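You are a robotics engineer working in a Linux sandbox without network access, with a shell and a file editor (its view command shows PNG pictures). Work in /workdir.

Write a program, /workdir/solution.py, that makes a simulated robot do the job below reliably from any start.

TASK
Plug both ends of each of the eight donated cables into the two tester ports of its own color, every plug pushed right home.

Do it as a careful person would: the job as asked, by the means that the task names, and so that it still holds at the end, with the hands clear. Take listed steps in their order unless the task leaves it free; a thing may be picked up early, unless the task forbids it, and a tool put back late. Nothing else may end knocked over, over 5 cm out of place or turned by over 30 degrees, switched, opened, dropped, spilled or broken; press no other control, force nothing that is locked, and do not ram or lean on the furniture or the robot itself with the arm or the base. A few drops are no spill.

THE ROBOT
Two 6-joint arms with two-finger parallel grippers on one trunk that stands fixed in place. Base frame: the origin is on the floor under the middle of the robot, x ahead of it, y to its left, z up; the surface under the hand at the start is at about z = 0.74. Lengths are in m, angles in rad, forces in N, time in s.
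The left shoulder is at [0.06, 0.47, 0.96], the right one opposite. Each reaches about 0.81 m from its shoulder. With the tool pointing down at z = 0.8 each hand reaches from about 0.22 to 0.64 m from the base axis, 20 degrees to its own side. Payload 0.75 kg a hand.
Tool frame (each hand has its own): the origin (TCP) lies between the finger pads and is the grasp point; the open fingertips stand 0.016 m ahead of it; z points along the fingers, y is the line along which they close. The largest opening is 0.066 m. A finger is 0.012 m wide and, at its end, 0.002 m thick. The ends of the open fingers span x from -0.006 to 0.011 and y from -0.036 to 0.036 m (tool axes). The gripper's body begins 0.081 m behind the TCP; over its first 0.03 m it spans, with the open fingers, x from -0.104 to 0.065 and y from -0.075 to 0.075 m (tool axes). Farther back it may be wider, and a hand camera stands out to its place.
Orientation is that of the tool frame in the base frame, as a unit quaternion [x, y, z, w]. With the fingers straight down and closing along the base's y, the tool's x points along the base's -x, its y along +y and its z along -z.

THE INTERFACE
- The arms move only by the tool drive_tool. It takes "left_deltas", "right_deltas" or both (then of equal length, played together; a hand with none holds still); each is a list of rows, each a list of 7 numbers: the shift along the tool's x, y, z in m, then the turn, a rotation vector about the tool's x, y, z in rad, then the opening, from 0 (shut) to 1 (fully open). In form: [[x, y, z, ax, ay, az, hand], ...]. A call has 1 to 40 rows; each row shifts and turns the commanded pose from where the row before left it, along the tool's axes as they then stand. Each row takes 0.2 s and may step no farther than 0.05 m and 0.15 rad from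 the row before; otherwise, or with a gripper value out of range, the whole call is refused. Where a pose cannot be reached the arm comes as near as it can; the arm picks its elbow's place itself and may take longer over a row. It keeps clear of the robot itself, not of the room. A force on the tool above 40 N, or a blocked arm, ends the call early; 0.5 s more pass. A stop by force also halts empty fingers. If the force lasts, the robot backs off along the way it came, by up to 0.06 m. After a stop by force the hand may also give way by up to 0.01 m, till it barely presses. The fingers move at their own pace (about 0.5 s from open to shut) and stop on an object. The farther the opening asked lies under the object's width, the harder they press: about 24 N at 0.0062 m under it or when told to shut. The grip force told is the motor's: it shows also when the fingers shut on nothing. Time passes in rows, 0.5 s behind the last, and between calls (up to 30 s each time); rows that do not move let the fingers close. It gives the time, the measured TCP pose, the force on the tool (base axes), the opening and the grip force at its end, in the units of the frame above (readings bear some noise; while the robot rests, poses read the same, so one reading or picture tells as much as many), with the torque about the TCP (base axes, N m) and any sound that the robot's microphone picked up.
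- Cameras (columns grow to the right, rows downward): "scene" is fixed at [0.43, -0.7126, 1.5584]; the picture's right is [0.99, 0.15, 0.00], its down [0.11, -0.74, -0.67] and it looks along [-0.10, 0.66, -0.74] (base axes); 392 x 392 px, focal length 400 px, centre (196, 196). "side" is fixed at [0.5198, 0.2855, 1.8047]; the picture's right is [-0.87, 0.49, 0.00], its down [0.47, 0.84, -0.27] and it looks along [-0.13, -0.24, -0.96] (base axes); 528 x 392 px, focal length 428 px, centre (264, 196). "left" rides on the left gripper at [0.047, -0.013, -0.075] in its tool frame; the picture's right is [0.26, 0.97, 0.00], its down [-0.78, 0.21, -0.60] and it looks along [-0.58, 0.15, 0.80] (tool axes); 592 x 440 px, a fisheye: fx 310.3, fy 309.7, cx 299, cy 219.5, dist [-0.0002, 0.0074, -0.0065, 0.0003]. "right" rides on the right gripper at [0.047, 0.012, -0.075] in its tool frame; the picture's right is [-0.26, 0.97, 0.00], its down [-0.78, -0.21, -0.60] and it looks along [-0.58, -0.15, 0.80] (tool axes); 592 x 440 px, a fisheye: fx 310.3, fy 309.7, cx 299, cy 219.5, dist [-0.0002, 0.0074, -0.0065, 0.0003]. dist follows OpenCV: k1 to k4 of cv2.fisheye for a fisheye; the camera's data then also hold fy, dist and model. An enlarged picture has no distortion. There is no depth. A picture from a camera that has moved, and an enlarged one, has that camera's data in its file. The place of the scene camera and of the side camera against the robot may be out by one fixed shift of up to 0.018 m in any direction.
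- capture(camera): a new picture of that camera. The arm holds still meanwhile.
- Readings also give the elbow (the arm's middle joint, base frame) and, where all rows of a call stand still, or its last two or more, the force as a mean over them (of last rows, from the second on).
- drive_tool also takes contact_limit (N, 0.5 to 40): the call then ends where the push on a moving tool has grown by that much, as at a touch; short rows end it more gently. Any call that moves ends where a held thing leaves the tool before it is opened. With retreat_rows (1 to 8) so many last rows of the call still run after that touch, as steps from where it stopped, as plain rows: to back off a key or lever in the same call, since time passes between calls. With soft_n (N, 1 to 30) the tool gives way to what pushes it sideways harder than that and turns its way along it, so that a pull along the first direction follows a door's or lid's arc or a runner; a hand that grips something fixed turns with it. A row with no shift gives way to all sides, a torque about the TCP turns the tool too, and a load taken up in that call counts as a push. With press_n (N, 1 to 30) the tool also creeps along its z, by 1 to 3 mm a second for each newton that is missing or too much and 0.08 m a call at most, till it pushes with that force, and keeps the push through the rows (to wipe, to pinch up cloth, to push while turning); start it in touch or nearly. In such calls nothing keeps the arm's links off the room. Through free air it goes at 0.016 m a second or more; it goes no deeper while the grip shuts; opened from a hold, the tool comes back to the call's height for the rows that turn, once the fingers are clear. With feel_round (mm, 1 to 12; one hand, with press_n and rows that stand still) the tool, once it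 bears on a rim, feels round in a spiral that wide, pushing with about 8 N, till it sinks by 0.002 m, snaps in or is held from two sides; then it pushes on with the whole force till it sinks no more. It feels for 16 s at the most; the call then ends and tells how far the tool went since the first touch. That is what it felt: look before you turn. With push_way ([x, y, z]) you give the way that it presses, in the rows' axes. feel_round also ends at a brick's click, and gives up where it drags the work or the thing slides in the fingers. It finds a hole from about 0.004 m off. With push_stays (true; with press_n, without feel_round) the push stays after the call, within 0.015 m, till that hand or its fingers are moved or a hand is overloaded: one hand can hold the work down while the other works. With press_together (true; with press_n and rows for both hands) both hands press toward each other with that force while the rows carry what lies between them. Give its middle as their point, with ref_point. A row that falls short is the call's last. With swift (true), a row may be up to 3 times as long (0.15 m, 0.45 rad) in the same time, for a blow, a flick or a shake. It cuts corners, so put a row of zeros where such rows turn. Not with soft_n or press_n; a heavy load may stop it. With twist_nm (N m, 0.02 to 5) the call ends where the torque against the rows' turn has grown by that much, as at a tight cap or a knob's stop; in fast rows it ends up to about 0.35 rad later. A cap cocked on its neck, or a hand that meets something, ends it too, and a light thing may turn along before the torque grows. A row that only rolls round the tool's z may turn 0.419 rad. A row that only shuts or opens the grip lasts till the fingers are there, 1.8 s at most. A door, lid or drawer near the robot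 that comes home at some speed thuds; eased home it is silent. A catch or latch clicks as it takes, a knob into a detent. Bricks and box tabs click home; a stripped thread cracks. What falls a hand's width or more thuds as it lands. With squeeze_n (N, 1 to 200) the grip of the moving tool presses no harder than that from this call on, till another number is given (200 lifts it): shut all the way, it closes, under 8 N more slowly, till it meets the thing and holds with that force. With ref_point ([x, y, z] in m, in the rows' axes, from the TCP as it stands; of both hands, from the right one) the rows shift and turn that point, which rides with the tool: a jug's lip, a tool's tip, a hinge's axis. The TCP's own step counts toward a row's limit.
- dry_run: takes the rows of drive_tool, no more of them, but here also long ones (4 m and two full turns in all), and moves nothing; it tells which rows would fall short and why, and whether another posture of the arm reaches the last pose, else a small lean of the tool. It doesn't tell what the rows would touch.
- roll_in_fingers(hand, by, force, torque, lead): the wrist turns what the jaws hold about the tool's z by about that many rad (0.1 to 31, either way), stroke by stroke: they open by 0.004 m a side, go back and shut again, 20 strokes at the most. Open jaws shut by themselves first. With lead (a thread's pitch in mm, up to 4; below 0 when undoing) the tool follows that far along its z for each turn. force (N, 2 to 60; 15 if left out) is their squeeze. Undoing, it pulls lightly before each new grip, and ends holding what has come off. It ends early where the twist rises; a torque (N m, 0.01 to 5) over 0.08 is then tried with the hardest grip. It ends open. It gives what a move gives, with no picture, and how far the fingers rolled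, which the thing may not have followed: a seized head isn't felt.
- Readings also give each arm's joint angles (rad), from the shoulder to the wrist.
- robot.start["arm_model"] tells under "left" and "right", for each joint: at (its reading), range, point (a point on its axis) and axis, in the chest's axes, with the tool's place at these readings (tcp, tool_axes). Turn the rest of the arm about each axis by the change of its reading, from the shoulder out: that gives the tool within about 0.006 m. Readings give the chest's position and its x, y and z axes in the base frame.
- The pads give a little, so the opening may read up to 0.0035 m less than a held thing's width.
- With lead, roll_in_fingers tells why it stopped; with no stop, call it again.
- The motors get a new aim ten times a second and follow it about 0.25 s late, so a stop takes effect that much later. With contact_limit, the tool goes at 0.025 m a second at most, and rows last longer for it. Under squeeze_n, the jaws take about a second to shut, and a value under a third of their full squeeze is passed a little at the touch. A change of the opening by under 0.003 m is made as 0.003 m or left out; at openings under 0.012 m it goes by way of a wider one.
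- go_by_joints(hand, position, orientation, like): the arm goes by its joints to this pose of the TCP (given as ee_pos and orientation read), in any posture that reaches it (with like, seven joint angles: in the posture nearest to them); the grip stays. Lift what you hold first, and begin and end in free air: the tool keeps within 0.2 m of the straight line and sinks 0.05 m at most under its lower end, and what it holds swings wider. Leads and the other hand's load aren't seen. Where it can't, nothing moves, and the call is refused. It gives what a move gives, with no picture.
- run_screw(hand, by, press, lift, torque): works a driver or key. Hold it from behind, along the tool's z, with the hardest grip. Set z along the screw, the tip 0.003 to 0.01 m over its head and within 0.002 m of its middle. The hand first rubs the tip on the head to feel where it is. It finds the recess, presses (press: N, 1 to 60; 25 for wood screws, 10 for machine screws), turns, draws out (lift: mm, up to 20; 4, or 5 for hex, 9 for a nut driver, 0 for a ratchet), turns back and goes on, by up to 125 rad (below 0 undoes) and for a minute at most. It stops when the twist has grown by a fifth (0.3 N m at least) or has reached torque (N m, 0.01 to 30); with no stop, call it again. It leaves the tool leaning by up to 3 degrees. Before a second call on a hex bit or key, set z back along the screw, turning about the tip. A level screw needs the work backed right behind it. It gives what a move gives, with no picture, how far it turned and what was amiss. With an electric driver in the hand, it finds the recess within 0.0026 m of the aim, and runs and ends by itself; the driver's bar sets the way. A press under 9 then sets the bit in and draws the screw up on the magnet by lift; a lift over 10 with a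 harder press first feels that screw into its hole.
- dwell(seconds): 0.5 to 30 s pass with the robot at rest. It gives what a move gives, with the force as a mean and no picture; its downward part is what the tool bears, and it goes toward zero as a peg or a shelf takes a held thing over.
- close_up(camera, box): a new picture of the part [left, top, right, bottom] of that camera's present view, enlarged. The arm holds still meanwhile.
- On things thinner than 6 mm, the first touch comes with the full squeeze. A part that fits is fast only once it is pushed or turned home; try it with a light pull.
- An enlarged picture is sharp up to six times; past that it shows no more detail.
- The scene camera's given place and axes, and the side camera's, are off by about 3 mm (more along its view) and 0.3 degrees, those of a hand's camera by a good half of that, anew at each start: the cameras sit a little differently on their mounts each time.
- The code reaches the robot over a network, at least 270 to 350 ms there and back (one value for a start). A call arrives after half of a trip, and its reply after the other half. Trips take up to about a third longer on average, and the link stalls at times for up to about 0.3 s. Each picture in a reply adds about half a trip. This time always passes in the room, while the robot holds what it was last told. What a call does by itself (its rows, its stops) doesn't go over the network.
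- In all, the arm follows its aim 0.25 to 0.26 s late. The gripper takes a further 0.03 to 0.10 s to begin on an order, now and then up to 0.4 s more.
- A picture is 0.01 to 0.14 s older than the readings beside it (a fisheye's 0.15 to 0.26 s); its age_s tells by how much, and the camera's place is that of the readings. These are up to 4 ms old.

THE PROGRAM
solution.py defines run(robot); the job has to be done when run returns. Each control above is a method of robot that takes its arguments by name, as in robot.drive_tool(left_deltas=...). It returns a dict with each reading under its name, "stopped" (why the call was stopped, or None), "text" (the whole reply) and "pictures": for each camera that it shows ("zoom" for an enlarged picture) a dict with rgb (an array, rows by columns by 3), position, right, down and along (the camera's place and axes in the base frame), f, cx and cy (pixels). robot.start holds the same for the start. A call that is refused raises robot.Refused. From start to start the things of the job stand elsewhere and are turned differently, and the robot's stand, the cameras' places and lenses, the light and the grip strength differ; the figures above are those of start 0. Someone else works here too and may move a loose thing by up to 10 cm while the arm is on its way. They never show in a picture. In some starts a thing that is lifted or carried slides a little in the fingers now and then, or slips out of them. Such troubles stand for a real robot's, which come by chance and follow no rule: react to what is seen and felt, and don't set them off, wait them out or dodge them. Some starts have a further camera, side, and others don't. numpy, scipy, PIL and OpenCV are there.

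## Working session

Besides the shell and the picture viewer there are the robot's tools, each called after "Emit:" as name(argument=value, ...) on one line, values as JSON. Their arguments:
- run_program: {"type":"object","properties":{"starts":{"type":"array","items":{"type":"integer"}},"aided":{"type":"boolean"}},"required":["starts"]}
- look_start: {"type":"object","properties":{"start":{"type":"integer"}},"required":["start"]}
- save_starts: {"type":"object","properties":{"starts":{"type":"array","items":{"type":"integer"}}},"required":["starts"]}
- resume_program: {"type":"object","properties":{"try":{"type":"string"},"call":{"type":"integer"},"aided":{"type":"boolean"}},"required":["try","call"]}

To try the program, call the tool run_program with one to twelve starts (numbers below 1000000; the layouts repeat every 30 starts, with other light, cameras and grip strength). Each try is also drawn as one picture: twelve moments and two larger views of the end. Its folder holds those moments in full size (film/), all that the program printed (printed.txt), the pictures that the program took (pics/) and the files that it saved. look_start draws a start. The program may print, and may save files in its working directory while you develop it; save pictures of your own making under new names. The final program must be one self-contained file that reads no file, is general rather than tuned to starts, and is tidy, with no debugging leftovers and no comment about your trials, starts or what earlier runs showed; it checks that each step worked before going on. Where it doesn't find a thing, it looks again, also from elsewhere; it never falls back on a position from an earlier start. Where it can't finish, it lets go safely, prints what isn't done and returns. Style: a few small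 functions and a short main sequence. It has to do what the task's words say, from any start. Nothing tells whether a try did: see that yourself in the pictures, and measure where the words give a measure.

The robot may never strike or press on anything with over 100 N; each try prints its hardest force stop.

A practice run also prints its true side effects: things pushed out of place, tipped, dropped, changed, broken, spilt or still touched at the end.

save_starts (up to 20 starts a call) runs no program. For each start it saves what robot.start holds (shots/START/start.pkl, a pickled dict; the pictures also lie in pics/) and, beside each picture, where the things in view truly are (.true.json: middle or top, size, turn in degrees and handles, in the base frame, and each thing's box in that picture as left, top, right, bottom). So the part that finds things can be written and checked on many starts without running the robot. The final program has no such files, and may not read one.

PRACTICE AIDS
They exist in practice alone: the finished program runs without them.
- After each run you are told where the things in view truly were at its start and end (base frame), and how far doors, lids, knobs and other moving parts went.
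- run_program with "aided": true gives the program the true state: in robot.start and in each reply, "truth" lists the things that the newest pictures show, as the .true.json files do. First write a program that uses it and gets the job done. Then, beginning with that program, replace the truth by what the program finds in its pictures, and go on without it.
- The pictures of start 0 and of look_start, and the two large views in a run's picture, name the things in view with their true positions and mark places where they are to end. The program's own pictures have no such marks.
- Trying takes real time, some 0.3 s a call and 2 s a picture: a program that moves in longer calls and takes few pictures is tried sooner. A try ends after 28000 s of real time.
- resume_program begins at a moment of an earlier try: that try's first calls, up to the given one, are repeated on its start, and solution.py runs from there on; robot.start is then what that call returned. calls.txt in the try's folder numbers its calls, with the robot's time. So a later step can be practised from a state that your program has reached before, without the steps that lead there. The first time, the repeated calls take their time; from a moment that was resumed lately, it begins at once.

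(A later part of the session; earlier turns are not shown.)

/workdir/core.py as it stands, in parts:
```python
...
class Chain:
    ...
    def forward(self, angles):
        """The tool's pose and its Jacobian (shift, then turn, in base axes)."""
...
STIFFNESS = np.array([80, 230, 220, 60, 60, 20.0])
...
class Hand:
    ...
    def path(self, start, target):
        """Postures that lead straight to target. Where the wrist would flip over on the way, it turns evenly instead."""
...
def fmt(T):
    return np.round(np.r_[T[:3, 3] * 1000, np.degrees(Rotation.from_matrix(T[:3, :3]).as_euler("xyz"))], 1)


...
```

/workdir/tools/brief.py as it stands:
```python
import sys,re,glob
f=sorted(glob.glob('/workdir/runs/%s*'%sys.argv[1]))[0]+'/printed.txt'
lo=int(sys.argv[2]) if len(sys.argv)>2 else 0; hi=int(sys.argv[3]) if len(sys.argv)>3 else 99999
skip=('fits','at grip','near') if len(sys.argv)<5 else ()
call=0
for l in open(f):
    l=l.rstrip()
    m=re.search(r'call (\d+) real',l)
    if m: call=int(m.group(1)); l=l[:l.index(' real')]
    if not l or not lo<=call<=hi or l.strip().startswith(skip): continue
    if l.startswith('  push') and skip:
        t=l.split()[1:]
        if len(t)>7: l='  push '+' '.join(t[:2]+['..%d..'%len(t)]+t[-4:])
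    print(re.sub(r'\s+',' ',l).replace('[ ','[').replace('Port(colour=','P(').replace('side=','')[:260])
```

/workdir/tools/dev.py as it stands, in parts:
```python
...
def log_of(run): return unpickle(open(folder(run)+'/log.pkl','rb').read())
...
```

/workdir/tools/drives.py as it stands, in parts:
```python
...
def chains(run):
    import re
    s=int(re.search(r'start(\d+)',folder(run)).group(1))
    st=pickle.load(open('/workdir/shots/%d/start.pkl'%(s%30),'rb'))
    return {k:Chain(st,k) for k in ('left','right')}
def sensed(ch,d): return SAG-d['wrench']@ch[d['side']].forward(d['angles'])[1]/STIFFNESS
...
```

```bash
cd /workdir && grep -h "STOPPED" runs/031*/printed.txt | sed 's/.*\(SNAP\|no\) STOPPED/\1/' | cut -c1-300; cat tools/drives.py; python3 tools/drives.py 031_start53 411 445 | cut -c1-230
```

```text
no stopped in row 3 (right hand): the arm was blocked; the commanded pose is now the measured one
no stopped in row 2 (right hand): the arm was blocked; the commanded pose is now the measured one
SNAP stopped in row 3 (right hand): the arm was blocked; the commanded pose is now the measured one
SNAP stopped in row 3 (right hand): the force on the tool passed its limit at 40 N (the readings are from after the stop); the commanded pose is now the measured one
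no stopped in row 3 (left hand): the arm was blocked; the commanded pose is now the measured one
"""usage: drives.py run lo hi"""
import sys; sys.path[:0]=['/workdir','/workdir/tools']
from dev import *
from core import *
def chains(run):
    import re
    s=int(re.search(r'start(\d+)',folder(run)).group(1))
    st=pickle.load(open('/workdir/shots/%d/start.pkl'%(s%30),'rb'))
    return {k:Chain(st,k) for k in ('left','right')}
def sensed(ch,d): return SAG-d['wrench']@ch[d['side']].forward(d['angles'])[1]/STIFFNESS
if __name__=='__main__':
    np.set_printoptions(precision=1,suppress=True,linewidth=220)
    L=log_of(sys.argv[1]); ch=chains(sys.argv[1])
    for d in L['drives']:
        if int(sys.argv[2])<=d['call']<=int(sys.argv[3]):
            print(d['call'],d['side'][0],d['rows'],'S' if 'soft_n' in d['options'] else 'F' if 'press_n' in d['options'] else '-',fmt(d['pose']),'q',np.round(d['angles'],2).tolist(),'lag',np.round(1000*(d['aim']-d['angles'])).astype(int),'sensed',np.round(1000*sensed(ch,d)).astype(int),'F',np.round(d['wrench'][:3]),'w%.1f'%(1000*d['width']),(d['stopped'] or '')[:50])
411 r 5 - [ -19.2 -336.8  109.9  179.5   16.3  179.6] q [0.32, 0.27, 1.99, -0.16, 0.56, 0.49] lag [  2  -9 -11  -8   4   3] sensed [ -2 -14  -4  -1   0  -1] F [ 1.  1. -5.] w20.4 
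412 r 5 - [-100.6 -316.2  142.8  179.7   15.5 -179.9] q [0.46, 0.02, 2.2, -0.2, 0.63, 0.66] lag [ 9 -5  2 -7  8 13] sensed [ 5 -6 12  5 26 -1] F [ 8.  2. -2.] w66.0 
415 r 4 - [ -66.6 -336.   100.   179.7   10.   179.7] q [0.34, 0.22, 2.09, -0.11, 0.62, 0.48] lag [-7  6 -8 -2 -3 -6] sensed [  2  -6 -10  -1 -19  -3] F [-6. -2.  2.] w49.8 
418 r 4 - [ -47.7 -335.    61.6  179.9   10.  -179.7] q [0.33, 0.36, 2.04, -0.12, 0.53, 0.47] lag [-4  6  5 -5  1  5] sensed [-2  1  6  0  6  1] F [1. 1. 4.] w24.0 
419 r 5 S [ -39.2 -334.9   62.1  179.8    9.7 -179.9] q [0.32, 0.38, 2.0, -0.11, 0.55, 0.46] lag [-7  4 -6 -4 -1  2] sensed [ -5  -7 -10  -3 -18  -3] F [-6. -1.  2.] w24.0 
420 r 5 S [ -38.9 -336.5   62.7  180.    10.   179.9] q [0.32, 0.37, 2.01, -0.12, 0.55, 0.47] lag [-8  5 -7 -4  0  0] sensed [ -1  -7 -11  -1 -21   1] F [-7. -2.  2.] w24.0 
421 r 3 - [ -38.7 -336.4   62.6  180.     9.9  179.9] q [0.32, 0.38, 2.01, -0.11, 0.55, 0.46] lag [-7  3 -5 -7 -3  3] sensed [ -2  -6 -11  -1 -21   0] F [-7. -2.  2.] w5.4 
422 r 3 S [ -38.6 -336.9   60.8  180.     9.8 -179.9] q [0.32, 0.38, 2.01, -0.11, 0.55, 0.46] lag [ -8   7  -2 -10 -11   6] sensed [ -2  -1  -6  -2 -17  -4] F [-6. -1.  5.] w5.4 
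423 r 2 S [ -38.2 -337.    58.8 -179.9    9.5  180. ] q [0.32, 0.39, 2.0, -0.11, 0.55, 0.46] lag [ -9   5  -5  -9 -12   3] sensed [ -8  -4 -15  -5 -32  -3] F [-12.  -2.   6.] w5.4 
424 r 3 S [ -38.1 -337.1   58.7 -179.9    9.4 -179.9] q [0.32, 0.39, 2.0, -0.11, 0.55, 0.46] lag [-11   2  -6 -13 -21   8] sensed [-11  -5 -16  -4 -34   2] F [-12.  -1.   5.] w5.4 
425 r 3 S [ -38.  -337.3   58.6 -179.8    9.5  180. ] q [0.32, 0.39, 2.0, -0.12, 0.55, 0.46] lag [-16   0  -9 -10 -29   1] sensed [-16  -2 -16  -8 -39  -1] F [-12.  -0.   8.] w5.4 
426 r 3 S [ -38.  -337.3   58.5 -179.8    9.5  180. ] q [0.32, 0.39, 2.0, -0.12, 0.55, 0.46] lag [-20  -3 -12 -11 -36   0] sensed [-14  -4 -19  -8 -45  -3] F [-14.  -1.   7.] w5.4 
427 r 3 S [ -37.9 -337.4   58.4 -179.9    9.5  180. ] q [0.32, 0.39, 2.0, -0.11, 0.55, 0.46] lag [-22  -6 -16 -16 -42   4] sensed [-21  -5 -24  -9 -54   0] F [-17.  -0.   8.] w5.4 
428 r 3 S [ -37.9 -337.4   58.2 -179.9    9.6 -179.9] q [0.32, 0.39, 2.0, -0.11, 0.54, 0.46] lag [-26  -7 -21 -17 -46   5] sensed [-21  -3 -21 -12 -52  -4] F [-15.  -0.   9.] w5.4 
429 r 3 S [ -37.8 -337.3   58.2  180.     9.8  179.9] q [0.32, 0.39, 2.0, -0.11, 0.54, 0.46] lag [-29  -8 -27 -20 -48   5] sensed [-23 -13 -38 -13 -71  -3] F [-23.  -2.   5.] w5.4 
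430 r 3 S [ -36.  -337.4   58.6  179.7   10.2 -180. ] q [0.31, 0.39, 2.01, -0.11, 0.53, 0.45] lag [-30  -9 -32 -24 -44  11] sensed [-28 -12 -30 -14 -63  -3] F [-19.   0.   5.] w5.4 
431 r 2 S [ -35.9 -337.5   58.6  179.9   10.1 -180. ] q [0.31, 0.39, 2.0, -0.11, 0.54, 0.46] lag [-30  -5 -39 -21 -37   7] sensed [-27 -17 -51 -14 -93   2] F [-31.  -4.   6.] w5.4 
432 r 3 S [ -35.7 -337.5   58.6  179.8   10.   179.7] q [0.31, 0.39, 2.0, -0.11, 0.54, 0.46] lag [-34  -6 -42 -23 -44   3] sensed [-28 -12 -41 -15 -83  -3] F [-25.  -2.   8.] w5.4 
433 r 3 S [ -35.7 -337.7   58.8  179.8    9.9  179.7] q [0.31, 0.39, 2.0, -0.11, 0.54, 0.46] lag [-36  -7 -46 -27 -51   4] sensed [ -29  -20  -55  -18 -105   -5] F [-31.  -3.   6.] w5.4 
434 r 3 S [ -36.1 -336.8   58.6  179.8    9.7  179.9] q [0.31, 0.39, 2.0, -0.11, 0.55, 0.45] lag [-41 -10 -48 -33 -63   9] sensed [-5 -1  3 -2 -1 -2] F [-0.  1.  3.] w5.4 
435 r 3 S [ -36.1 -336.9   58.6  179.7    9.7  179.7] q [0.31, 0.39, 2.0, -0.1, 0.55, 0.45] lag [-45 -13 -51 -41 -73  12] sensed [-11  -5  -6  -5 -14  -1] F [-5.  1.  3.] w5.4 
436 r 3 S [ -36.  -337.    58.6  179.8    9.9  179.8] q [0.31, 0.39, 2.0, -0.11, 0.54, 0.46] lag [-50 -14 -57 -38 -76   7] sensed [-18  -4  -5  -8 -15  -5] F [-5.  3.  4.] w5.4 
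437 r 3 S [ -36.1 -337.2   58.7  180.     9.9  179.8] q [0.32, 0.39, 2.0, -0.11, 0.54, 0.46] lag [-55 -15 -61 -35 -82   2] sensed [-20  -9 -15 -10 -33  -1] F [-9.  1.  3.] w5.4 
438 r 2 S [ -36.1 -337.2   58.7  180.    10.   179.8] q [0.32, 0.39, 2.0, -0.12, 0.54, 0.46] lag [-56 -15 -63 -32 -80  -1] sensed [-19 -10 -15  -9 -32  -1] F [-9.  1.  2.] w5.4 
439 r 19 S [ -65.7 -333.1   50.8 -178.9    5.3 -178.8] q [0.35, 0.38, 2.05, -0.1, 0.59, 0.46] lag [-33  -3 -41 -31 -53   8] sensed [ 2 -2  7  2 13  1] F [3. 1. 0.] w5.4 
440 r 4 - [ -44.3 -338.3   66.4  178.9   13.   179.5] q [0.32, 0.33, 2.08, -0.13, 0.47, 0.48] lag [-50 -22 -44 -38 -74  17] sensed [-16 -15  -2  -2   3   9] F [ 2.  4. -6.] w5.4 
441 r 6 S [ -75.2 -332.7   56.3  179.9    7.6 -179.4] q [0.35, 0.33, 2.12, -0.1, 0.53, 0.48] lag [-35  -3 -39 -28 -58   6] sensed [ 3 -4  7  3 13  3] F [ 4.  1. -1.] w5.4 
442 r 3 - [ -77.3 -332.7   55.9  179.8    7.  -179.6] q [0.35, 0.33, 2.12, -0.09, 0.53, 0.47] lag [-35  -3 -40 -36 -66   9] sensed [ 2 -7  0  1  3  0] F [ 1. -0. -1.] w18.3 
443 r 5 - [-109.9 -327.3   94.  -179.6    1.3 -178.7] q [0.39, 0.21, 2.13, -0.04, 0.74, 0.45] lag [-31 -12 -40 -36 -68   9] sensed [  7 -14  -7   3  -2   2] F [-0. -2. -5.] w18.3 
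445 r 2 - [-202.6 -305.4  248.4 -179.8   -0.5  179.8] q [0.58, -0.27, 2.09, -0.02, 1.28, 0.66] lag [  6 -16 -17   3   0   0] sensed [  2 -10  -5   2   0  -2] F [ 0. -0. -4.] w18.3 
```

```bash
cd /workdir && python3 tools/brief.py 031_start53 330 411 | cut -c1-200; python3 tools/drives.py 031_start48 900 912 | cut -c1-230;  python3 tools/drives.py 031_start74 564 574 | cut -c1-230; python3 tools/drives.py 031_start74 700 713 | cut -c1-230;python3 tools/drives.py 031_start66 22 45 | cut -c1-230
```

```text
yellow t=514 call 332
 port 1 [0.3 0.3 0.2 0. 0. -0.9] share 0.25
 port -1 [-0.2 0.4 0.3 0. 0.1 -0.4] share 0.27
pink t=516 call 335
 survey 2 whi(-118 -117 15) whi(-101 -159 15) pur(-61 -289 -7) pur(-69 -333 0) pin(-60 -245 0) pin(-67 -200 0)
 clear purple
 inspect barrel [-63.7 -288.3 6.4 -0. -0. -4.1] share 0.91
 to [-205. -260. 0.] right tilt 14 skew 0
 width 11.7 of 12.8 along -2.0 gaps [12. 12.]
pink t=547 call 351
 survey 2 whi(-118 -117 15) whi(-101 -159 15) pur(-133 -329 22) pur(-195 -259 37) pin(-62 -245 0) pin(-66 -200 7)
 clear purple
 inspect barrel [-135.1 -329.1 6.4 -0. -0. 23. ] share 0.92
 to [-215. -330. 0.] right tilt 0 skew 0
 width 11.7 of 12.8 along -2.0 gaps [12. 12.]
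pink t=571 call 365
 survey 2 whi(-115 -116 15) whi(-103 -161 15) pur(-212 -331 0) pur(-197 -259 15) pin(-60 -245 0) pin(-66 -200 0)
 inspect barrel [-64.4 -245.1 6.4 0. -0. -0.2] share 0.91
 insert P(7, -1) right effort 26 tilt 14 roll 0
 width 11.4 of 12.8 along -2.0 gaps [12. 12.]
 measure [0.9 -0.2 0.4 -0. -0. 0. ] share 0.27
 measure [-0. 0.3 -0.2 -0. 1.1 -0. ] share 0.27
 push 0.2,0.4,0.2@0/7 1.2,0.4,-0.4@0/9 ..15.. 10.2,0.2,0.1@10/21 11.7,-0.0,0.5@10/20 14.0,-0.0,0.3@10/21 no
pink t=637 call 411
 port 1 [0. 0. 0. 0. 0. 0.] share 0.00
 port -1 [-1.3 0.1 0.2 0. 0.1 -0.9] share 0.28
 askew [-3.3 0.5 1.5 -0.5 5.8 -1. ] [6.6 0.1 -0.9] share 0.28
 press width 5.4 tilt 10 [0.2 0.1 0.1 -0. 0.1 0.1]
 push 7.1,0.4,-0.7@0/13 7.1,0.4,-0.8@1/13 ..17.. 9.3,0.4,-0.5@25/6 9.2,0.2,-0.4@27/9 9.3,0.2,-0.4@28/9 no
 shove [1.4 -0.9 9.7] [2. 4. -6.] no None
 missed by 31 443
 SETBACK the arm fell short
902 l 6 - [-231.5   43.7   39.8 -179.5   29.5   65.8] q [1.0, 0.63, 1.73, 0.7, 0.65, -1.6] lag [ -1  -3  10  11  -4 -11] sensed [-6 -1  1 -2 -7 -1] F [-1.  1.  3.] w23.7 
903 l 5 S [-232.1   36.8   34.5 -179.8   29.5   65.4] q [1.01, 0.65, 1.71, 0.7, 0.64, -1.59] lag [  1  -3   5  22  -9 -22] sensed [-10  -2  -8   2 -24  -1] F [-4.  6.  5.] w23.7 
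904 l 5 S [-231.6   37.6   37.1  179.9   30.3   65.6] q [1.0, 0.64, 1.72, 0.73, 0.63, -1.62] lag [  2  -4   4  13  -5 -15] sensed [ -2  -4  -8   3 -18  -2] F [-3.  6.  3.] w23.7 
905 l 5 S [-232.5   39.    36.9  179.9   30.    65.3] q [1.01, 0.64, 1.73, 0.72, 0.64, -1.62] lag [ 3 -3  0 10 -4 -8] sensed [ -6  -6  -9   4 -20   1] F [-3.  6.  3.] w23.7 
906 l 5 S [-235.4   29.6   20.8  179.9   30.    65.4] q [1.02, 0.69, 1.69, 0.74, 0.61, -1.62] lag [ 4 -3  3 14 -6 -9] sensed [ -5  -3  -7   3 -19  -1] F [-3.  6.  4.] w23.7 
907 l 3 - [-235.2   28.    21.2  179.9   30.3   65.9] q [1.02, 0.69, 1.69, 0.75, 0.61, -1.62] lag [ 4 -4  3  1 -1 -6] sensed [ 1 -3 -3  1 -9 -3] F [-1.  3.  3.] w13.8 
908 l 42 - [-233.7   -9.4   35.1  171.7   14.8  153.9] q [1.32, 0.85, 1.24, -0.41, 1.01, 1.05] lag [0 0 0 0 0 0] sensed [ 14  -4  -5   4 -19   5] F [0. 5. 3.] w13.8 
909 l 2 - [-234.6   -9.1   35.3  171.4   14.6  153.9] q [1.32, 0.85, 1.23, -0.41, 1.02, 1.05] lag [ -2  -8   5  -1 -10  -1] sensed [ 21 -12 -11   3 -24   4] F [ 0.  8. -0.] w13.8 
910 l 12 - [-146.8  -25.4   21.1 -179.7   30.3  179.7] q [1.25, 0.99, 1.06, -0.67, 0.97, 1.56] lag [-13   1   2  -6  -7   0] sensed [  8  -3  -5  -1 -23   2] F [-2.  6.  4.] w13.8 
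911 l 3 - [-146.8  -24.9   20.6 -179.8   30.3  179.7] q [1.25, 0.99, 1.06, -0.67, 0.97, 1.56] lag [-13   0   1  -6  -8   0] sensed [ 18  -6  -9  -1 -30  -1] F [-2. 10.  3.] w22.7 
912 l 6 - [-166.4  -28.9   99.   179.7   29.7  179.1] q [1.28, 0.85, 1.06, -0.62, 1.11, 1.48] lag [-17 -28   8  -8 -15   0] sensed [-13 -12   4  -2  24   3] F [ 2. -8. -4.] w22.7 
564 r 6 - [ -99.1   71.8   46.9 -179.9   14.7 -174.6] q [1.04, 0.92, 1.06, -0.31, 1.03, 1.01] lag [  3  -1  22  -9 -13   8] sensed [  5  -1  -1   2 -14   3] F [-2. -4.  4.] w20.7 
565 r 5 S [ -96.3   74.4   40.4 -180.    15.2 -174.6] q [1.04, 0.94, 1.04, -0.32, 1.02, 1.01] lag [ -5  -3  13  -2 -16  -5] sensed [  8  -9 -14  -5 -40  -6] F [ -6. -10.   3.] w20.7 
566 r 6 S [ -98.2   72.3   38.5 -179.9   15.1 -174.2] q [1.04, 0.93, 1.06, -0.32, 1.01, 1.01] lag [ -5  -5  13   0 -14  -3] sensed [ -1 -12 -15  -8 -41  -4] F [ -7. -10.   2.] w20.7 
567 r 6 S [ -99.3   72.    39.7  179.7   14.9 -174.7] q [1.04, 0.92, 1.07, -0.31, 1.01, 1.01] lag [-4  0  4 -4 -8 -6] sensed [  4 -11 -16  -6 -44  -5] F [ -7. -11.   2.] w20.7 
568 r 5 S [ -93.4   75.    23.8  179.9   15.2 -174.1] q [1.04, 0.97, 1.03, -0.32, 0.99, 1.0] lag [ -6   1  12  -3 -11  -2] sensed [ 10  -6 -12  -2 -42  -4] F [ -6. -11.   5.] w21.0 
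569 r 3 - [ -91.3   75.5   25.7 -179.9   15.2 -173.8] q [1.04, 0.98, 1.02, -0.32, 1.01, 0.99] lag [ -4  -4  27  -4 -25   8] sensed [ -3   8  -1   1 -25  -1] F [-6. -7.  8.] w13.2 
570 r 15 - [-147.2   66.7   49.2  175.7   19.4  175.5] q [1.14, 0.78, 1.34, -0.45, 0.87, 1.38] lag [101  21  49  56  34   7] sensed [99 20 42 58 62  6] F [26. 15.  4.] w12.9 
571 r 9 - [-140.2   66.8   53.1  175.3   20.1  175.2] q [1.13, 0.78, 1.33, -0.46, 0.87, 1.38] lag [ 9 -5 10 10 -1  1] sensed [ 5 -8 -3  1 -4  5] F [-0. -2. -0.] w13.2 
572 r 8 - [-138.6   70.    32.   179.2   16.4  179.5] q [1.12, 0.87, 1.22, -0.38, 0.94, 1.24] lag [17  9 17 12  3  7] sensed [22  5  6 12 -1  4] F [ 3. -2.  4.] w13.2 
573 r 3 - [-137.    69.5   32.4  179.3   16.7  179.4] q [1.12, 0.87, 1.22, -0.39, 0.94, 1.24] lag [19  8 20 17  1  4] sensed [22  2  7 14  8  7] F [4. 1. 2.] w20.1 
574 r 6 - [-138.7   68.2  102.   179.1   16.7  179.2] q [1.12, 0.75, 1.2, -0.36, 1.07, 1.2] lag [  9 -17  -5   2   3   3] sensed [ -3 -13   2  -1  17  -1] F [ 2.  5. -4.] w22.2 
700 r 5 S [ -73.3  -65.9   39.3 -165.    27.3  175.3] q [0.98, 0.75, 1.49, -0.72, 1.01, 1.46] lag [ -8   7 -10   0  -7   1] sensed [  4  -7 -11  -8 -28   2] F [-6. -6.  3.] w41.7 
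701 r 5 S [ -71.8  -64.4   39.4 -165.6   26.8  175.1] q [0.97, 0.76, 1.49, -0.71, 1.0, 1.44] lag [ -5   6  -4 -10  -6  11] sensed [  9  -6 -10  -6 -25   1] F [-5. -7.  3.] w41.7 
702 r 5 S [ -72.7  -65.7   38.6 -165.3   27.4  175.3] q [0.98, 0.75, 1.5, -0.72, 1.0, 1.46] lag [-7  6 -9 -3 -2  6] sensed [  5  -6 -11  -8 -26   3] F [-6. -7.  3.] w41.7 
703 r 5 S [ -63.5  -72.4   24.1 -165.4   27.2  174.6] q [0.95, 0.79, 1.49, -0.73, 0.97, 1.46] lag [-4  8 -9 -5 -5  3] sensed [ 17  -6 -11  -3 -31   0] F [-4. -8.  3.] w41.7 
704 r 3 - [ -62.6  -69.3   28.4 -165.8   27.8  174.8] q [0.96, 0.78, 1.48, -0.74, 0.97, 1.47] lag [-9 14 -6  4 -6 -1] sensed [ -4   5  -2   0 -22   2] F [-5. -4.  7.] w9.3 
705 r 23 - [-110.4  -76.4   57.7  146.2   15.9  167. ] q [0.75, 0.42, 2.14, 1.86, 0.13, -1.05] lag [0 0 0 0 0 0] sensed [  5 -11   5  -1   2  -1] F [ 4.  3. -5.] w9.3 
706 r 2 - [-111.2  -76.6   58.4  146.5   15.8  167.2] q [0.75, 0.42, 2.14, 1.8, 0.13, -0.99] lag [ -1  -3   0  59   4 -58] sensed [ -2 -13   2  -1  -1  -1] F [ 3.  3. -5.] w9.3 
707 r 18 - [-112.7  -79.7   69.6  148.7   17.2  164.7] q [0.78, 0.38, 2.14, 1.2, 0.04, -0.34] lag [0 0 0 0 0 0] sensed [  1 -10   4   0   3   1] F [ 4.  3. -4.] w9.3 
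708 r 2 - [-113.   -79.5   70.6  148.9   17.5  165.1] q [0.79, 0.37, 2.14, 1.15, 0.04, -0.29] lag [ -2  -3  -1  51   2 -44] sensed [  0 -13   0   0  -1   1] F [ 2.  2. -5.] w9.3 
709 r 23 - [-112.4  -89.1   50.2  107.    -7.   145.6] q [0.62, 0.71, 2.34, 2.66, 1.19, -1.45] lag [0 0 0 0 0 0] sensed [ 4 -4  0 -3  3  0] F [ 0. -0.  2.] w9.3 stopped in row 23 (right hand): the force on the t
710 r 3 - [-113.   -89.    50.   107.1   -6.7  145.8] q [0.62, 0.71, 2.34, 2.66, 1.19, -1.45] lag [-1  0 -1  1  1  6] sensed [ 3 -8  1 -3  4 -4] F [ 2.  1. -2.] w18.3 
711 r 4 - [-126.1 -104.7  101.2  107.    -6.   146.4] q [0.6, 0.49, 2.47, 2.61, 1.1, -1.42] lag [ -3 -13   2  -3  -5  17] sensed [ -1 -18  -3   0  19   3] F [ 2.  2. -8.] w18.3 
713 r 2 - [-202.5 -263.3  248.8 -179.5   -0.4 -179.9] q [0.57, -0.25, 2.08, -0.07, 1.33, 0.51] lag [ -5 -17 -15  -1  -4   2] sensed [ -1 -10  -4  -1   3   3] F [ 0.  0. -4.] w18.3 
23 r 9 - [-200.8 -262.1  251.5  179.6    0.2 -179.4] q [0.54, -0.26, 2.07, -0.02, 1.34, 0.52] lag [ -4 -12 -11  -1   5   9] sensed [ -4 -11  -6  -2   3   3] F [-0.  1. -5.] w66.0 
24 l 8 - [-250.2  279.9  187.1  179.6    0.1  179.5] q [0.96, -0.03, 2.06, 0.01, 1.11, 0.93] lag [  1   1 -12   2   2   5] sensed [  1  -8 -10   2 -22   3] F [-3.  5. -0.] w66.0 
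26 l 6 - [-149.6  280.7  188.   179.5   -0.3 -179.8] q [0.74, 0.17, 1.8, 0.01, 1.17, 0.72] lag [-4 -1 -6  7 -1 -7] sensed [ -3  -9 -13  -2 -25  -3] F [-6.  5. -2.] w66.0 
28 l 6 - [-162.9  227.2   84.5  179.6   14.7  179.5] q [0.96, 0.36, 1.95, -0.32, 0.71, 1.16] lag [ 5  8  2 -7 -4 13] sensed [2 0 4 3 0 2] F [1. 0. 3.] w50.0 
31 l 5 - [-149.   227.3   46.  -179.9    6.9 -179.2] q [0.87, 0.49, 1.86, -0.13, 0.71, 0.97] lag [ 4  5  2 -6  5  4] sensed [2 0 5 3 3 4] F [ 1. -1.  3.] w21.0 
32 l 4 S [-147.4  225.6   38.7 -179.9    6.9 -179.3] q [0.87, 0.52, 1.85, -0.13, 0.7, 0.97] lag [-3  5 -9 -7 -2  7] sensed [  0  -6  -9   0 -21   3] F [-4.  4.  2.] w21.0 
33 l 5 S [-146.   225.3   39.6  180.     7.5 -179.2] q [0.87, 0.51, 1.85, -0.15, 0.7, 0.98] lag [-2  4 -8  4  1 -6] sensed [  1  -6 -10   0 -22   4] F [-5.  6.  3.] w21.0 
34 l 5 S [-149.7  224.3   39.2  179.9    6.8 -179.7] q [0.88, 0.51, 1.85, -0.13, 0.7, 0.97] lag [-6  3 -7  0 -2 -2] sensed [  3  -8 -11   0 -24   2] F [-4.  6.  2.] w21.0 
35 l 5 S [-144.6  225.3   20.8 -179.9    6.8 -179.4] q [0.87, 0.56, 1.84, -0.13, 0.66, 0.97] lag [-2  2 -2 -8 -5  7] sensed [  0  -6  -7   1 -16   4] F [-3.  4.  2.] w21.0 
36 l 3 - [-144.2  225.1   20.8 -179.8    6.9 -179.3] q [0.87, 0.56, 1.84, -0.14, 0.66, 0.97] lag [-2  2 -3 -7 -2  4] sensed [  0  -8 -11  -1 -21   2] F [-5.  5.  2.] w13.9 
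37 l 11 - [-180.9  226.8   40.6 -179.7    7.1 -179.5] q [0.94, 0.46, 1.95, -0.15, 0.66, 1.05] lag [0 0 0 0 0 0] sensed [ 1 -5 -1  0 -1  2] F [-0.  1.  0.] w0.0 stopped in row 5 (left hand): the held thing left 
38 l 3 - [-180.6  226.8   40.6 -179.7    7.2 -179.6] q [0.94, 0.46, 1.95, -0.15, 0.65, 1.05] lag [ 0  0 -1  3  2  0] sensed [ 0 -4  1  1  1  2] F [0. 0. 1.] w18.0 
39 l 5 - [-183.3  225.1  103.  -179.2    7.3 -179.3] q [0.94, 0.32, 1.92, -0.12, 0.82, 1.02] lag [  0 -13  -7  -1   4  -6] sensed [ -4 -12   0  -1   7  -1] F [ 1. -3. -4.] w18.0 
40 l 7 - [-102.   314.1  141.3 -179.4   14.9 -179.6] q [0.67, 0.18, 2.0, -0.21, 0.76, 0.8] lag [ -6 -11   3 -14   0  -4] sensed [-9 -7 11 -4 25 -7] F [ 6. -6. -2.] w66.0 
43 l 8 - [-251.6  281.5  192.9 -179.8    0.3  179.9] q [0.96, -0.05, 2.07, 0.01, 1.11, 0.93] lag [ 2 -5  3  7  1  1] sensed [ 4 -6  9  5 21  5] F [ 4. -4. -0.] w66.0 
45 l 6 - [-150.9  280.2  187.5 -179.8   -0.1 -179.9] q [0.74, 0.17, 1.81, 0.02, 1.16, 0.71] lag [ -4   7 -18   0  14  -4] sensed [ -3  -7 -11  -1 -23  -3] F [-6.  4. -0.] w66.0 
```

```bash
cd /workdir && sed -n 430,441p runs/031_start53/calls.txt | cut -c1-400; cat > tools/desync.py <<'EOF'
import sys; sys.path[:0]=['/workdir','/workdir/tools']
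from drives import *
import glob
for run in sorted(glob.glob('/workdir/runs/%s*'%sys.argv[1])):
    run=run.split('/')[-1]
    try: L=log_of(run); ch=chains(run)
    except Exception as e: print(run,e); continue
    last={}
    for d in L['drives']:
        gap=(d['aim']-d['angles'])-sensed(ch,d)
        g=np.linalg.norm((ch[d['side']].forward(d['angles'])[1]@gap)[:3])
        p=last.get(d['side'])
        if p is not None and g>0.014 and p[0]<0.011 and not d['stopped']:
            print(run,d['call'],'gap %.1f -> %.1f'%(1000*p[0],1000*g),'F before',np.round(p[1]['wrench'][:3]),'now',np.round(d['wrench'][:3]),d['options'],d['rows'],fmt(d['pose'])[:3])
        last[d['side']]=(g,d)
EOF
python3 tools/desync.py 031 | cut -c1-200 | head -60
```

```text
430 663.9 s drive_tool
431 665.2 s drive_tool
432 666.6 s drive_tool
433 668.1 s drive_tool
434 670.0 s drive_tool
435 671.5 s drive_tool
436 672.9 s drive_tool
437 674.3 s drive_tool
438 675.5 s drive_tool
439 680.2 s drive_tool
440 681.8 s drive_tool
441 683.9 s drive_tool
031_start46 8 gap 10.8 -> 14.3 F before [-2.  9. -1.] now [-6.  8.  1.] {} 8 [-129.2  118.8  108.5]
031_start46 127 gap 6.1 -> 17.5 F before [-19.   2.   7.] now [-25.   6.   6.] {'soft_n': 30} 3 [-25.2 291.7  67. ]
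031_start46 170 gap 10.1 -> 15.4 F before [-13.   6.   4.] now [-15.   7.   2.] {'soft_n': 30} 2 [-25.2 201.6  69.7]
031_start46 177 gap 10.9 -> 20.2 F before [-20.   5.   3.] now [-25.  10.   2.] {'soft_n': 30} 2 [-19.1 202.   69.4]
031_start46 214 gap 6.2 -> 16.1 F before [-12.   3.   3.] now [-18.   8.   3.] {'soft_n': 30} 3 [-21.5 246.7  65. ]
031_start46 231 gap 3.2 -> 14.3 F before [ 0. -2.  3.] now [-6.  8.  3.] {'soft_n': 30} 5 [-100.6  122.3   38. ]
031_start46 250 gap 11.0 -> 15.7 F before [-4.  5.  4.] now [-5.  6.  4.] {} 3 [-82.  161.7  21.6]
031_start46 257 gap 3.6 -> 16.1 F before [-1.  0. -6.] now [-7.  7.  2.] {'soft_n': 30} 4 [-44.  154.1  64.7]
031_start46 263 gap 11.0 -> 15.4 F before [-4.  4.  2.] now [-8.  7.  3.] {'soft_n': 30} 3 [-32.  157.1  66.7]
031_start46 294 gap 10.5 -> 18.1 F before [-4.  6.  4.] now [-5.  8.  4.] {} 10 [-58.5 110.6  35.8]
031_start46 299 gap 7.5 -> 19.2 F before [-1.  1. -5.] now [-7.  8.  2.] {'soft_n': 30} 4 [-44.3 108.7  63.9]
031_start46 307 gap 4.0 -> 20.6 F before [-4.  0.  4.] now [-12.   9.   3.] {'soft_n': 30} 3 [-33.2 111.1  65.8]
031_start46 434 gap 7.8 -> 14.7 F before [-12.  -2.   6.] now [-17.  -4.   5.] {'soft_n': 30} 2 [ -22.5 -292.9   67.5]
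031_start46 439 gap 10.7 -> 16.2 F before [-22.  -4.   6.] now [-25.  -5.   5.] {'soft_n': 30} 3 [ -21.  -292.7   67.2]
031_start46 485 gap 11.0 -> 14.1 F before [-7. -4.  1.] now [-8. -5.  1.] {'soft_n': 30} 5 [ -34.9 -202.3   65.3]
031_start46 500 gap 10.5 -> 15.0 F before [-22.  -5.   4.] now [-24.  -6.   2.] {'soft_n': 30} 3 [ -21.6 -202.7   65.1]
031_start46 533 gap 10.2 -> 14.5 F before [-10.  -3.   4.] now [-11.  -4.   2.] {'soft_n': 30} 2 [ -25.1 -247.9   65. ]
031_start46 537 gap 10.2 -> 14.2 F before [-13.  -3.   3.] now [-16.  -5.   4.] {'soft_n': 30} 3 [ -22.7 -248.1   64.7]
031_start46 539 gap 9.4 -> 16.0 F before [-15.  -2.   3.] now [-20.  -5.   2.] {'soft_n': 30} 3 [ -22.  -248.    64.4]
031_start46 542 gap 10.4 -> 20.8 F before [-18.  -3.   2.] now [-28.  -7.   2.] {'soft_n': 30} 3 [ -21.  -247.7   64.7]
031_start46 562 gap 7.7 -> 22.1 F before [0. 1. 2.] now [-8. 11.  3.] {'soft_n': 30} 5 [-69.8  64.   39.6]
031_start46 565 gap 10.0 -> 15.2 F before [-2.  2.  1.] now [-4.  6.  2.] {} 3 [-62.8  64.3  21.4]
031_start46 571 gap 10.6 -> 18.2 F before [  3. -11.  -1.] now [-8. 12. -2.] {} 6 [-146.8   46.6  188.8]
031_start46 577 gap 10.0 -> 23.9 F before [-1.  3.  3.] now [-5. 12.  5.] {'soft_n': 30} 4 [-101.   -17.6   34.7]
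031_start46 588 gap 6.9 -> 15.9 F before [-1.  2. -5.] now [-6.  8.  3.] {'soft_n': 30} 4 [-41.9  64.   67.2]
031_start46 602 gap 8.1 -> 21.5 F before [-9.  5.  5.] now [-12.   9.   2.] {'soft_n': 30} 4 [-29.3  67.1  65.6]
031_start46 615 gap 3.7 -> 21.1 F before [-0.  1. -6.] now [-7. 12. -3.] {} 6 [-149.5   44.7  191.8]
031_start46 628 gap 7.7 -> 18.1 F before [-6. 10.  5.] now [-3.  8.  4.] {'soft_n': 30} 7 [-69.7 -49.6  33.1]
031_start46 630 gap 10.7 -> 14.9 F before [-6. 10.  5.] now [-4.  9.  5.] {} 3 [-58.7 -57.3  19.3]
031_start46 637 gap 5.4 -> 23.2 F before [-1.  2. -5.] now [-7. 12.  3.] {'soft_n': 30} 5 [-42.2  20.7  62.9]
031_start46 645 gap 1.3 -> 18.7 F before [-7.  3.  5.] now [-11.  11.   4.] {'soft_n': 30} 4 [-32.3  21.7  65.2]
031_start46 651 gap 10.2 -> 22.3 F before [-14.   8.   5.] now [-18.  14.   5.] {'soft_n': 30} 4 [-27.9  22.3  65.3]
031_start46 669 gap 5.8 -> 16.0 F before [-1. -0.  3.] now [-6. -6.  3.] {'soft_n': 30} 4 [ -83.6 -124.2   38.7]
031_start46 711 gap 9.6 -> 14.7 F before [-8. -5.  5.] now [-12.  -7.   4.] {'soft_n': 30} 2 [ -24.9 -157.    66.8]
031_start46 742 gap 2.9 -> 15.5 F before [ 0.  0. -6.] now [-6. -6.  2.] {'soft_n': 30} 4 [ -32.4 -112.1   68.1]
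031_start46 752 gap 6.3 -> 15.9 F before [-9. -3.  4.] now [-16.  -8.   3.] {'soft_n': 30} 3 [ -23.7 -111.6   67.1]
031_start46 756 gap 8.6 -> 19.0 F before [-13.  -1.   3.] now [-18.  -9.   3.] {'soft_n': 30} 5 [ -22.1 -112.6   66.9]
031_start46 794 gap 10.9 -> 16.7 F before [-7. -6.  2.] now [-8. -9.  3.] {'soft_n': 30} 2 [-42.9 -68.   64.9]
031_start46 808 gap 8.9 -> 14.0 F before [-14.  -3.   2.] now [-17.  -9.   4.] {'soft_n': 30} 6 [-25.4 -67.9  65.6]
031_start46 825 gap 10.7 -> 17.3 F before [-2. -1.  3.] now [-6. -7.  4.] {'soft_n': 30} 5 [-166.4    5.7   39.6]
031_start46 836 gap 9.4 -> 17.6 F before [ 5.  9. -6.] now [-6. -8.  2.] {'soft_n': 30} 5 [-56.4 -25.1  66.1]
031_start46 855 gap 10.2 -> 19.5 F before [-8. -5.  4.] now [-14. -11.   4.] {'soft_n': 30} 2 [-36.4 -25.4  63.9]
031_start46 880 gap 9.5 -> 14.3 F before [-5.  4.  0.] now [-6.  7.  1.] {} 5 [-99.2 224.  140.6]
031_start46 894 gap 4.3 -> 16.4 F before [ 4. -5.  2.] now [-6. 12. -0.] {} 15 [-98.4  45.4 135.6]
031_start47 63 gap 5.8 -> 15.3 F before [ 1. -2.  3.] now [-5.  6.  3.] {'soft_n': 30} 4 [-138.7  242.4   39.7]
031_start47 73 gap 3.5 -> 14.5 F before [-2. -1. -6.] now [-8.  2.  1.] {'soft_n': 30} 4 [-34.1 335.7  68.5]
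031_start47 84 gap 9.9 -> 18.0 F before [-14.   2.   7.] now [-16.   4.   4.] {'soft_n': 30} 2 [-20.5 337.3  68.4]
031_start47 109 gap 1.9 -> 14.0 F before [-2.  0. -5.] now [-8.  4.  1.] {'soft_n': 30} 4 [-33.7 291.3  66.9]
031_start47 112 gap 10.5 -> 14.3 F before [-6.  2.  0.] now [-8.  4.  2.] {'soft_n': 30} 2 [-26.6 292.6  66.7]
031_start47 117 gap 4.8 -> 14.1 F before [-8.  1.  4.] now [-13.   4.   3.] {'soft_n': 30} 2 [-22.6 291.6  66.8]
031_start47 187 gap 10.5 -> 14.3 F before [-7.  4.  3.] now [-7.  5.  2.] {'soft_n': 30} 2 [-36.1 246.2  64.9]
031_start47 228 gap 1.8 -> 14.6 F before [-2.  0. -6.] now [-7.  7.  2.] {'soft_n': 30} 4 [-43.5 158.1  62.8]
031_start47 246 gap 8.1 -> 14.2 F before [-16.   3.   2.] now [-19.   6.   3.] {'soft_n': 30} 2 [-24.2 156.9  65.9]
031_start47 261 gap 1.7 -> 14.3 F before [ 1. -1.  3.] now [-7.  7.  2.] {'soft_n': 30} 6 [-42.2 159.   58.3]
031_start47 276 gap 4.9 -> 15.8 F before [-21.  -0.   3.] now [-26.   5.   3.] {'soft_n': 30} 3 [-40.3 156.2  58.1]
031_start47 296 gap 3.7 -> 15.0 F before [-4.  4.  5.] now [-4.  7.  2.] {} 10 [-84.8 110.4  35. ]
031_start47 301 gap 2.4 -> 14.7 F before [-1.  1. -6.] now [-6.  7.  2.] {'soft_n': 30} 4 [-45.1 112.9  64.7]
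031_start47 310 gap 7.8 -> 15.9 F before [-6.  2.  2.] now [-11.   8.   4.] {'soft_n': 30} 3 [-34.6 111.9  65.1]
031_start47 313 gap 8.5 -> 16.1 F before [-11.   4.   2.] now [-12.   7.   2.] {'soft_n': 30} 3 [-30.9 111.9  65.2]
031_start47 323 gap 5.2 -> 16.7 F before [-22.   1.   3.] now [-27.   6.   3.] {'soft_n': 30} 3 [-27.4 111.2  64.5]Traceback (most recent call last):
  File "/workdir/tools/desync.py", line 14, in <module>
    print(run,d['call'],'gap %.1f -> %.1f'%(1000*p[0],1000*g),'F before',np.round(p[1]['wrench'][:3]),'now',np.round(d['wrench'][:3]),d['options'],d['rows'],fmt(d['pose'])[:3])
    ~~~~~^^^^^^^^^^^^^^^^^^^^^^^^^^^^^^^^^^^^^^^^^^^^^^^^^^^^^^^^^^^^^^^^^^^^^^^^^^^^^^^^^^^^^^^^^^^^^^^^^^^^^^^^^^^^^^^^^^^^^^^^^^^^^^^^^^^^^^^^^^^^^^^^^^^^^^^^^^^^^^^^^^^^^^^
BrokenPipeError: [Errno 32] Broken pipe
```

```bash
cd /workdir && cat > tools/desync.py <<'EOF'
import sys; sys.path[:0]=['/workdir','/workdir/tools']
from drives import *
import glob
n=0; hi=[]
for pre in sys.argv[1:]:
  for run in sorted(glob.glob('/workdir/runs/%s*'%pre)):
    run=run.split('/')[-1]
    try: L=log_of(run)
    except Exception as e: print(run,e); continue
    D=L['drives']
    for p,d in zip(D,D[1:]):
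        if p['side']==d['side'] and 'soft_n' in d['options'] and 'soft_n' in p['options'] and d['call']==p['call']+1:
            f0,f1=np.linalg.norm(p['wrench'][:3]),np.linalg.norm(d['wrench'][:3])
            l0,l1=np.linalg.norm((p['aim']-p['angles'])*STIFFNESS),np.linalg.norm((d['aim']-d['angles'])*STIFFNESS)
            if f0>28: hi.append(f0)
            if f0>15 and f1<0.45*f0 and l1>0.8*l0 and not d['stopped']:
                print(run,d['call'],'F',np.round(p['wrench'][:3]),'->',np.round(d['wrench'][:3]),'lag %.1f %.1f'%(l0,l1),'dt %.1f'%(d['t']-p['t']),d['rows'],fmt(d['pose'])[:3],d['snapped'])
print(len(hi),np.histogram(hi,[28,30,32,34,36,38,40,50])[0])
EOF
python3 tools/desync.py 027 030 031 | cut -c1-200 | head -60; grep -h "shove" runs/03[01]*/printed.txt
```

```text
027_start31 579 F [-20.  -5.   2.] -> [3. 2. 1.] lag 6.4 5.6 dt 3.2 12 [ -17.2 -202.8   64.1] True
027_start34 832 F [-10.  13.   3.] -> [-5. -0.  3.] lag 4.7 4.2 dt 1.6 4 [-31.6  21.8  66.6] False
027_start35 234 F [-19.   7.   6.] -> [-1.  0.  0.] lag 4.5 3.9 dt 1.8 5 [-19.1 247.1  66.4] True
027_start35 736 F [-19.  10.   4.] -> [ 1. -3. -0.] lag 5.7 6.3 dt 3.7 14 [-24.3  67.4  64.8] True
027_start35 765 F [-10.  12.   4.] -> [-5.  0.  5.] lag 1.8 3.3 dt 1.7 4 [-30.8  21.2  64.9] False
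027_start37 127 F [-18.   3.   5.] -> [-3.  1.  1.] lag 3.2 3.1 dt 2.1 6 [-17.4 292.5  67.8] True
027_start37 285 F [-18.   6.   4.] -> [-3.  2.  0.] lag 4.7 3.9 dt 2.7 9 [-14.6 202.4  65.5] True
027_start37 670 F [-8. 13.  4.] -> [-1.  0.  2.] lag 1.5 4.6 dt 1.8 5 [-60.9 -39.4  19.3] True
027_start37 876 F [-18.  -7.   4.] -> [ 4.  4. -2.] lag 6.4 5.6 dt 3.7 14 [-28.  -67.4  63.4] True
027_start39 594 F [-19.  -8.   3.] -> [2. 4. 0.] lag 4.8 4.1 dt 2.8 10 [ -20.9 -157.7   66.8] True
027_start39 883 F [-20. -10.   4.] -> [ 2.  2. -1.] lag 6.2 5.1 dt 4.1 16 [-22.9 -70.8  63.4] True
027_start40 85 F [-16.   5.   3.] -> [-4.  2. -1.] lag 3.8 4.6 dt 2.3 7 [-19.6 336.7  66.7] True
027_start40 198 F [-11.  10.   5.] -> [-5.  2.  2.] lag 4.1 4.2 dt 1.7 4 [-31.8 159.6  64.3] False
027_start40 222 F [ -9. -17.   3.] -> [-4. -7.  2.] lag 1.9 3.3 dt 1.9 5 [-98.2 112.9  35.3] False
027_start40 853 F [-17. -10.   2.] -> [ 0.  0. -3.] lag 5.3 6.6 dt 3.2 12 [-23.7  22.8  65.4] True
027_start41 813 F [-17.  -7.   1.] -> [ 1. -0. -0.] lag 5.9 5.9 dt 2.7 9 [ -16.9 -157.2   66.4] True
027_start41 893 F [-16.  -4.   3.] -> [ 2.  3. -2.] lag 5.0 5.7 dt 3.3 12 [ -21.6 -112.2   66.4] False
027_start41 927 F [-17.  -1.   4.] -> [ 2.  4. -2.] lag 6.7 5.4 dt 3.8 15 [ -19.8 -112.5   68.2] False
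027_start42 78 F [-18.   4.   5.] -> [ 1. -0.  1.] lag 3.1 5.8 dt 2.1 6 [-17.4 338.2  67. ] True
027_start42 118 F [-17.   5.   1.] -> [ 4. -1. -3.] lag 4.5 6.7 dt 2.2 7 [-19.3 293.   67.7] True
027_start42 177 F [-18.   6.   0.] -> [ 2. -2. -4.] lag 6.9 6.9 dt 2.5 8 [-18.3 248.3  64.8] True
027_start42 425 F [-17.   9.   4.] -> [-1. -0.  1.] lag 4.1 3.5 dt 2.6 9 [-17.4 115.9  65.2] True
027_start42 659 F [-15.  -7.   3.] -> [ 2.  4. -0.] lag 3.1 4.0 dt 2.6 8 [ -25.3 -112.1   67.3] True
027_start43 747 F [-10. -12.   3.] -> [-4.  3.  5.] lag 1.6 2.4 dt 1.7 4 [-29.5  67.9  65.1] False
027_start43 835 F [-12.  -9.   4.] -> [-5. -3.  2.] lag 2.6 2.6 dt 1.5 3 [-43.4 -68.   65.4] False
027_start44 812 F [-16. -12.   2.] -> [ 2.  4. -0.] lag 5.8 4.7 dt 3.9 15 [-22.4  67.   65.6] True
027_start45 606 F [-24.  -5.   2.] -> [ 2.  2. -0.] lag 7.3 6.2 dt 3.1 11 [ -18.3 -248.1   66. ] True
027_start45 863 F [-24.  10.   5.] -> [ 2. -5.  1.] lag 6.7 5.6 dt 4.4 18 [-22.5  21.9  66.5] True
027_start45 1002 F [-21.  12.   4.] -> [-1.  1.  1.] lag 5.8 4.6 dt 3.8 15 [-18.8 -17.7  63.8] True
030_start35 252 F [-18.   6.   3.] -> [ 3. -3.  2.] lag 4.0 5.2 dt 2.5 8 [-19.3 202.1  65.8] True
030_start35 508 F [-19.   8.   5.] -> [ 2. -5.  2.] lag 6.4 6.0 dt 4.7 19 [-22.2  22.2  65.5] True
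030_start35 829 F [-18.  -6.  -0.] -> [ 1.  4. -1.] lag 5.3 4.6 dt 3.1 11 [ -22.3 -157.4   65.7] True
030_start37 124 F [-17.   3.   4.] -> [ 0. -1. -0.] lag 3.6 4.8 dt 2.3 7 [-18.4 292.5  66.8] True
030_start39 451 F [-17.   9.   2.] -> [ 1. -3. -1.] lag 5.8 7.0 dt 3.6 14 [-26.2  22.2  65. ] True
030_start39 539 F [-13.  13.   6.] -> [-4.  2.  3.] lag 1.5 1.7 dt 1.6 4 [-45.7 -19.6  64.6] False
030_start39 611 F [-20.  -9.   4.] -> [-0.  0. -0.] lag 6.3 5.4 dt 4.1 16 [-21.5 -69.7  61.6] True
030_start39 1030 F [-20.  -3.   3.] -> [-1. -0. -0.] lag 5.7 5.4 dt 2.5 8 [ -18.  -337.4   64.5] True
030_start42 72 F [-16.   4.   4.] -> [ 2. -0. -2.] lag 4.4 6.5 dt 2.3 7 [-17.  338.   66.3] True
030_start42 107 F [-16.   5.   2.] -> [ 1. -2. -3.] lag 5.1 6.9 dt 2.2 7 [-18.7 292.4  67.5] True
030_start42 367 F [-15.   9.   5.] -> [ 2. -3.  2.] lag 5.3 7.9 dt 2.7 9 [-17.7 115.8  65.2] True
030_start42 1161 F [-17.  -2.   3.] -> [-1.  0.  1.] lag 3.2 4.9 dt 2.1 6 [ -17.1 -291.9   67.1] True
030_start44 501 F [-17. -13.   4.] -> [-2. -1. -0.] lag 5.2 5.6 dt 3.7 14 [-21.9  66.7  64.4] True
030_start49 205 F [-20.   3.   1.] -> [ 3. -2. -1.] lag 6.4 6.6 dt 2.7 9 [-17.8 246.9  65. ] True
030_start49 568 F [-19.   9.   2.] -> [-1.  0. -0.] lag 5.7 5.7 dt 3.9 15 [-19.7 -17.1  64. ] True
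030_start56 172 F [-24.   6.   3.] -> [-0.  0. -0.] lag 5.8 5.1 dt 2.7 9 [-18.  246.8  66.4] True
030_start56 501 F [-18.  11.   4.] -> [-2.  1.  0.] lag 6.3 6.7 dt 3.6 14 [-23.1  22.3  64.8] True
030_start57 1325 F [-17.  -4.   2.] -> [-0.  0.  0.] lag 6.2 6.2 dt 2.6 9 [ -21.4 -157.4   65.6] True
031_start46 217 F [-17.   6.  -0.] -> [-0. -0. -3.] lag 4.9 4.6 dt 2.2 7 [-18.5 246.3  65. ] True
031_start46 308 F [-12.   9.   3.] -> [-6.  3.  2.] lag 2.8 3.0 dt 1.5 3 [-29.4 112.   66. ] False
031_start46 654 F [-19.  13.   4.] -> [ 3. -7. -1.] lag 6.2 5.7 dt 4.1 16 [-24.3  21.9  65.1] True
031_start48 635 F [-18.  -6.   3.] -> [2. 1. 1.] lag 4.2 4.6 dt 2.2 7 [ -18.1 -202.7   65.4] True
031_start50 296 F [-13.   8.   2.] -> [-7.  2.  1.] lag 2.0 2.1 dt 1.4 3 [-26.  112.7  66.2] False
031_start50 881 F [-12.  10.   4.] -> [-6. -0.  2.] lag 2.3 3.4 dt 1.6 4 [-44.6 -22.1  56.5] False
031_start53 171 F [-17.   6.   6.] -> [ 2. -2.  3.] lag 4.2 4.7 dt 2.0 6 [-17.8 247.1  66.4] True
031_start53 434 F [-31.  -3.   6.] -> [-0.  1.  3.] lag 11.2 12.0 dt 1.9 3 [ -36.1 -336.8   58.6] False
031_start55 406 F [-16.  -2.   3.] -> [ 1.  0. -1.] lag 3.8 5.1 dt 1.9 5 [ -14.7 -337.5   65.7] True
031_start55 541 F [-16.  -3.   1.] -> [ 1. -1. -2.] lag 5.8 5.0 dt 2.3 7 [ -17.8 -247.5   65.3] True
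031_start55 663 F [-19. -12.   3.] -> [-2. -3. -1.] lag 6.3 6.1 dt 4.0 16 [-22.8  22.5  66. ] True
031_start81 127 F [-19.   3.   5.] -> [ 2. -2.  2.] lag 2.8 3.4 dt 1.8 5 [-17.1 292.1  67.4] True
031_start81 212 F [-19.   5.   5.] -> [-2.  0.  3.] lag 3.1 4.0 dt 2.1 6 [-19.3 247.2  65.8] True
  shove [ 7.4  0.8 -2.3] [-39.  -3.  -0.] no None
  shove [11.  -0.  -0.4] [-2. -1.  2.] SNAP stopped in row 5 (right hand): the force on the tool passed its limit at 44 N (the readings are from after the stop); the commanded pose is now the measured one
  shove [23.6 -0.2 -0.9] [0. 1. 0.] no stopped in row 6 (right hand): the arm was blocked; the commanded pose is now the measured one
  shove [27.7  0.3 -1.7] [4. 6. 1.] no stopped in row 6 (right hand): the arm was blocked; the commanded pose is now the measured one
  shove [29.7 -0.3  0.6] [1. 1. 0.] SNAP stopped in row 6 (right hand): the arm was blocked; the commanded pose is now the measured one
  shove [30.6  0.5  2.1] [-1. -3.  0.] SNAP stopped in row 6 (right hand): the force on the tool passed its limit at 40 N (the readings are from after the stop); the commanded pose is now the measured one
  shove [27.6 -4.  11.2] [0. 2. 0.] no stopped in row 5 (right hand): the held thing left the tool; the commanded pose is now the measured one
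  shove [25.3  0.   0.9] [-0.  2.  0.] no stopped in row 6 (left hand): the arm was blocked; the commanded pose is now the measured one
  shove [27.3 -1.2 -0.7] [ 0. -0.  1.] no stopped in row 6 (left hand): the arm was blocked; the commanded pose is now the measured one
  shove [ 1.4 -0.9  9.7] [ 2.  4. -6.] no None
  shove [21.6  0.9 -6.3] [ 7. 11.  0.] no stopped in row 6 (right hand): the arm was blocked; the commanded pose is now the measured one
  shove [25.9  0.5 -3.5] [ 4.  7. -2.] no stopped in row 6 (right hand): the arm was blocked; the commanded pose is now the measured one
  shove [12.1 -1.   0.7] [-2. -0.  2.] SNAP stopped in row 5 (right hand): the force on the tool passed its limit at 41 N (the readings are from after the stop); the commanded pose is now the measured one
  shove [27.2 -0.5  0.1] [-0.  2.  0.] no stopped in row 6 (left hand): the arm was blocked; the commanded pose is now the measured one
```

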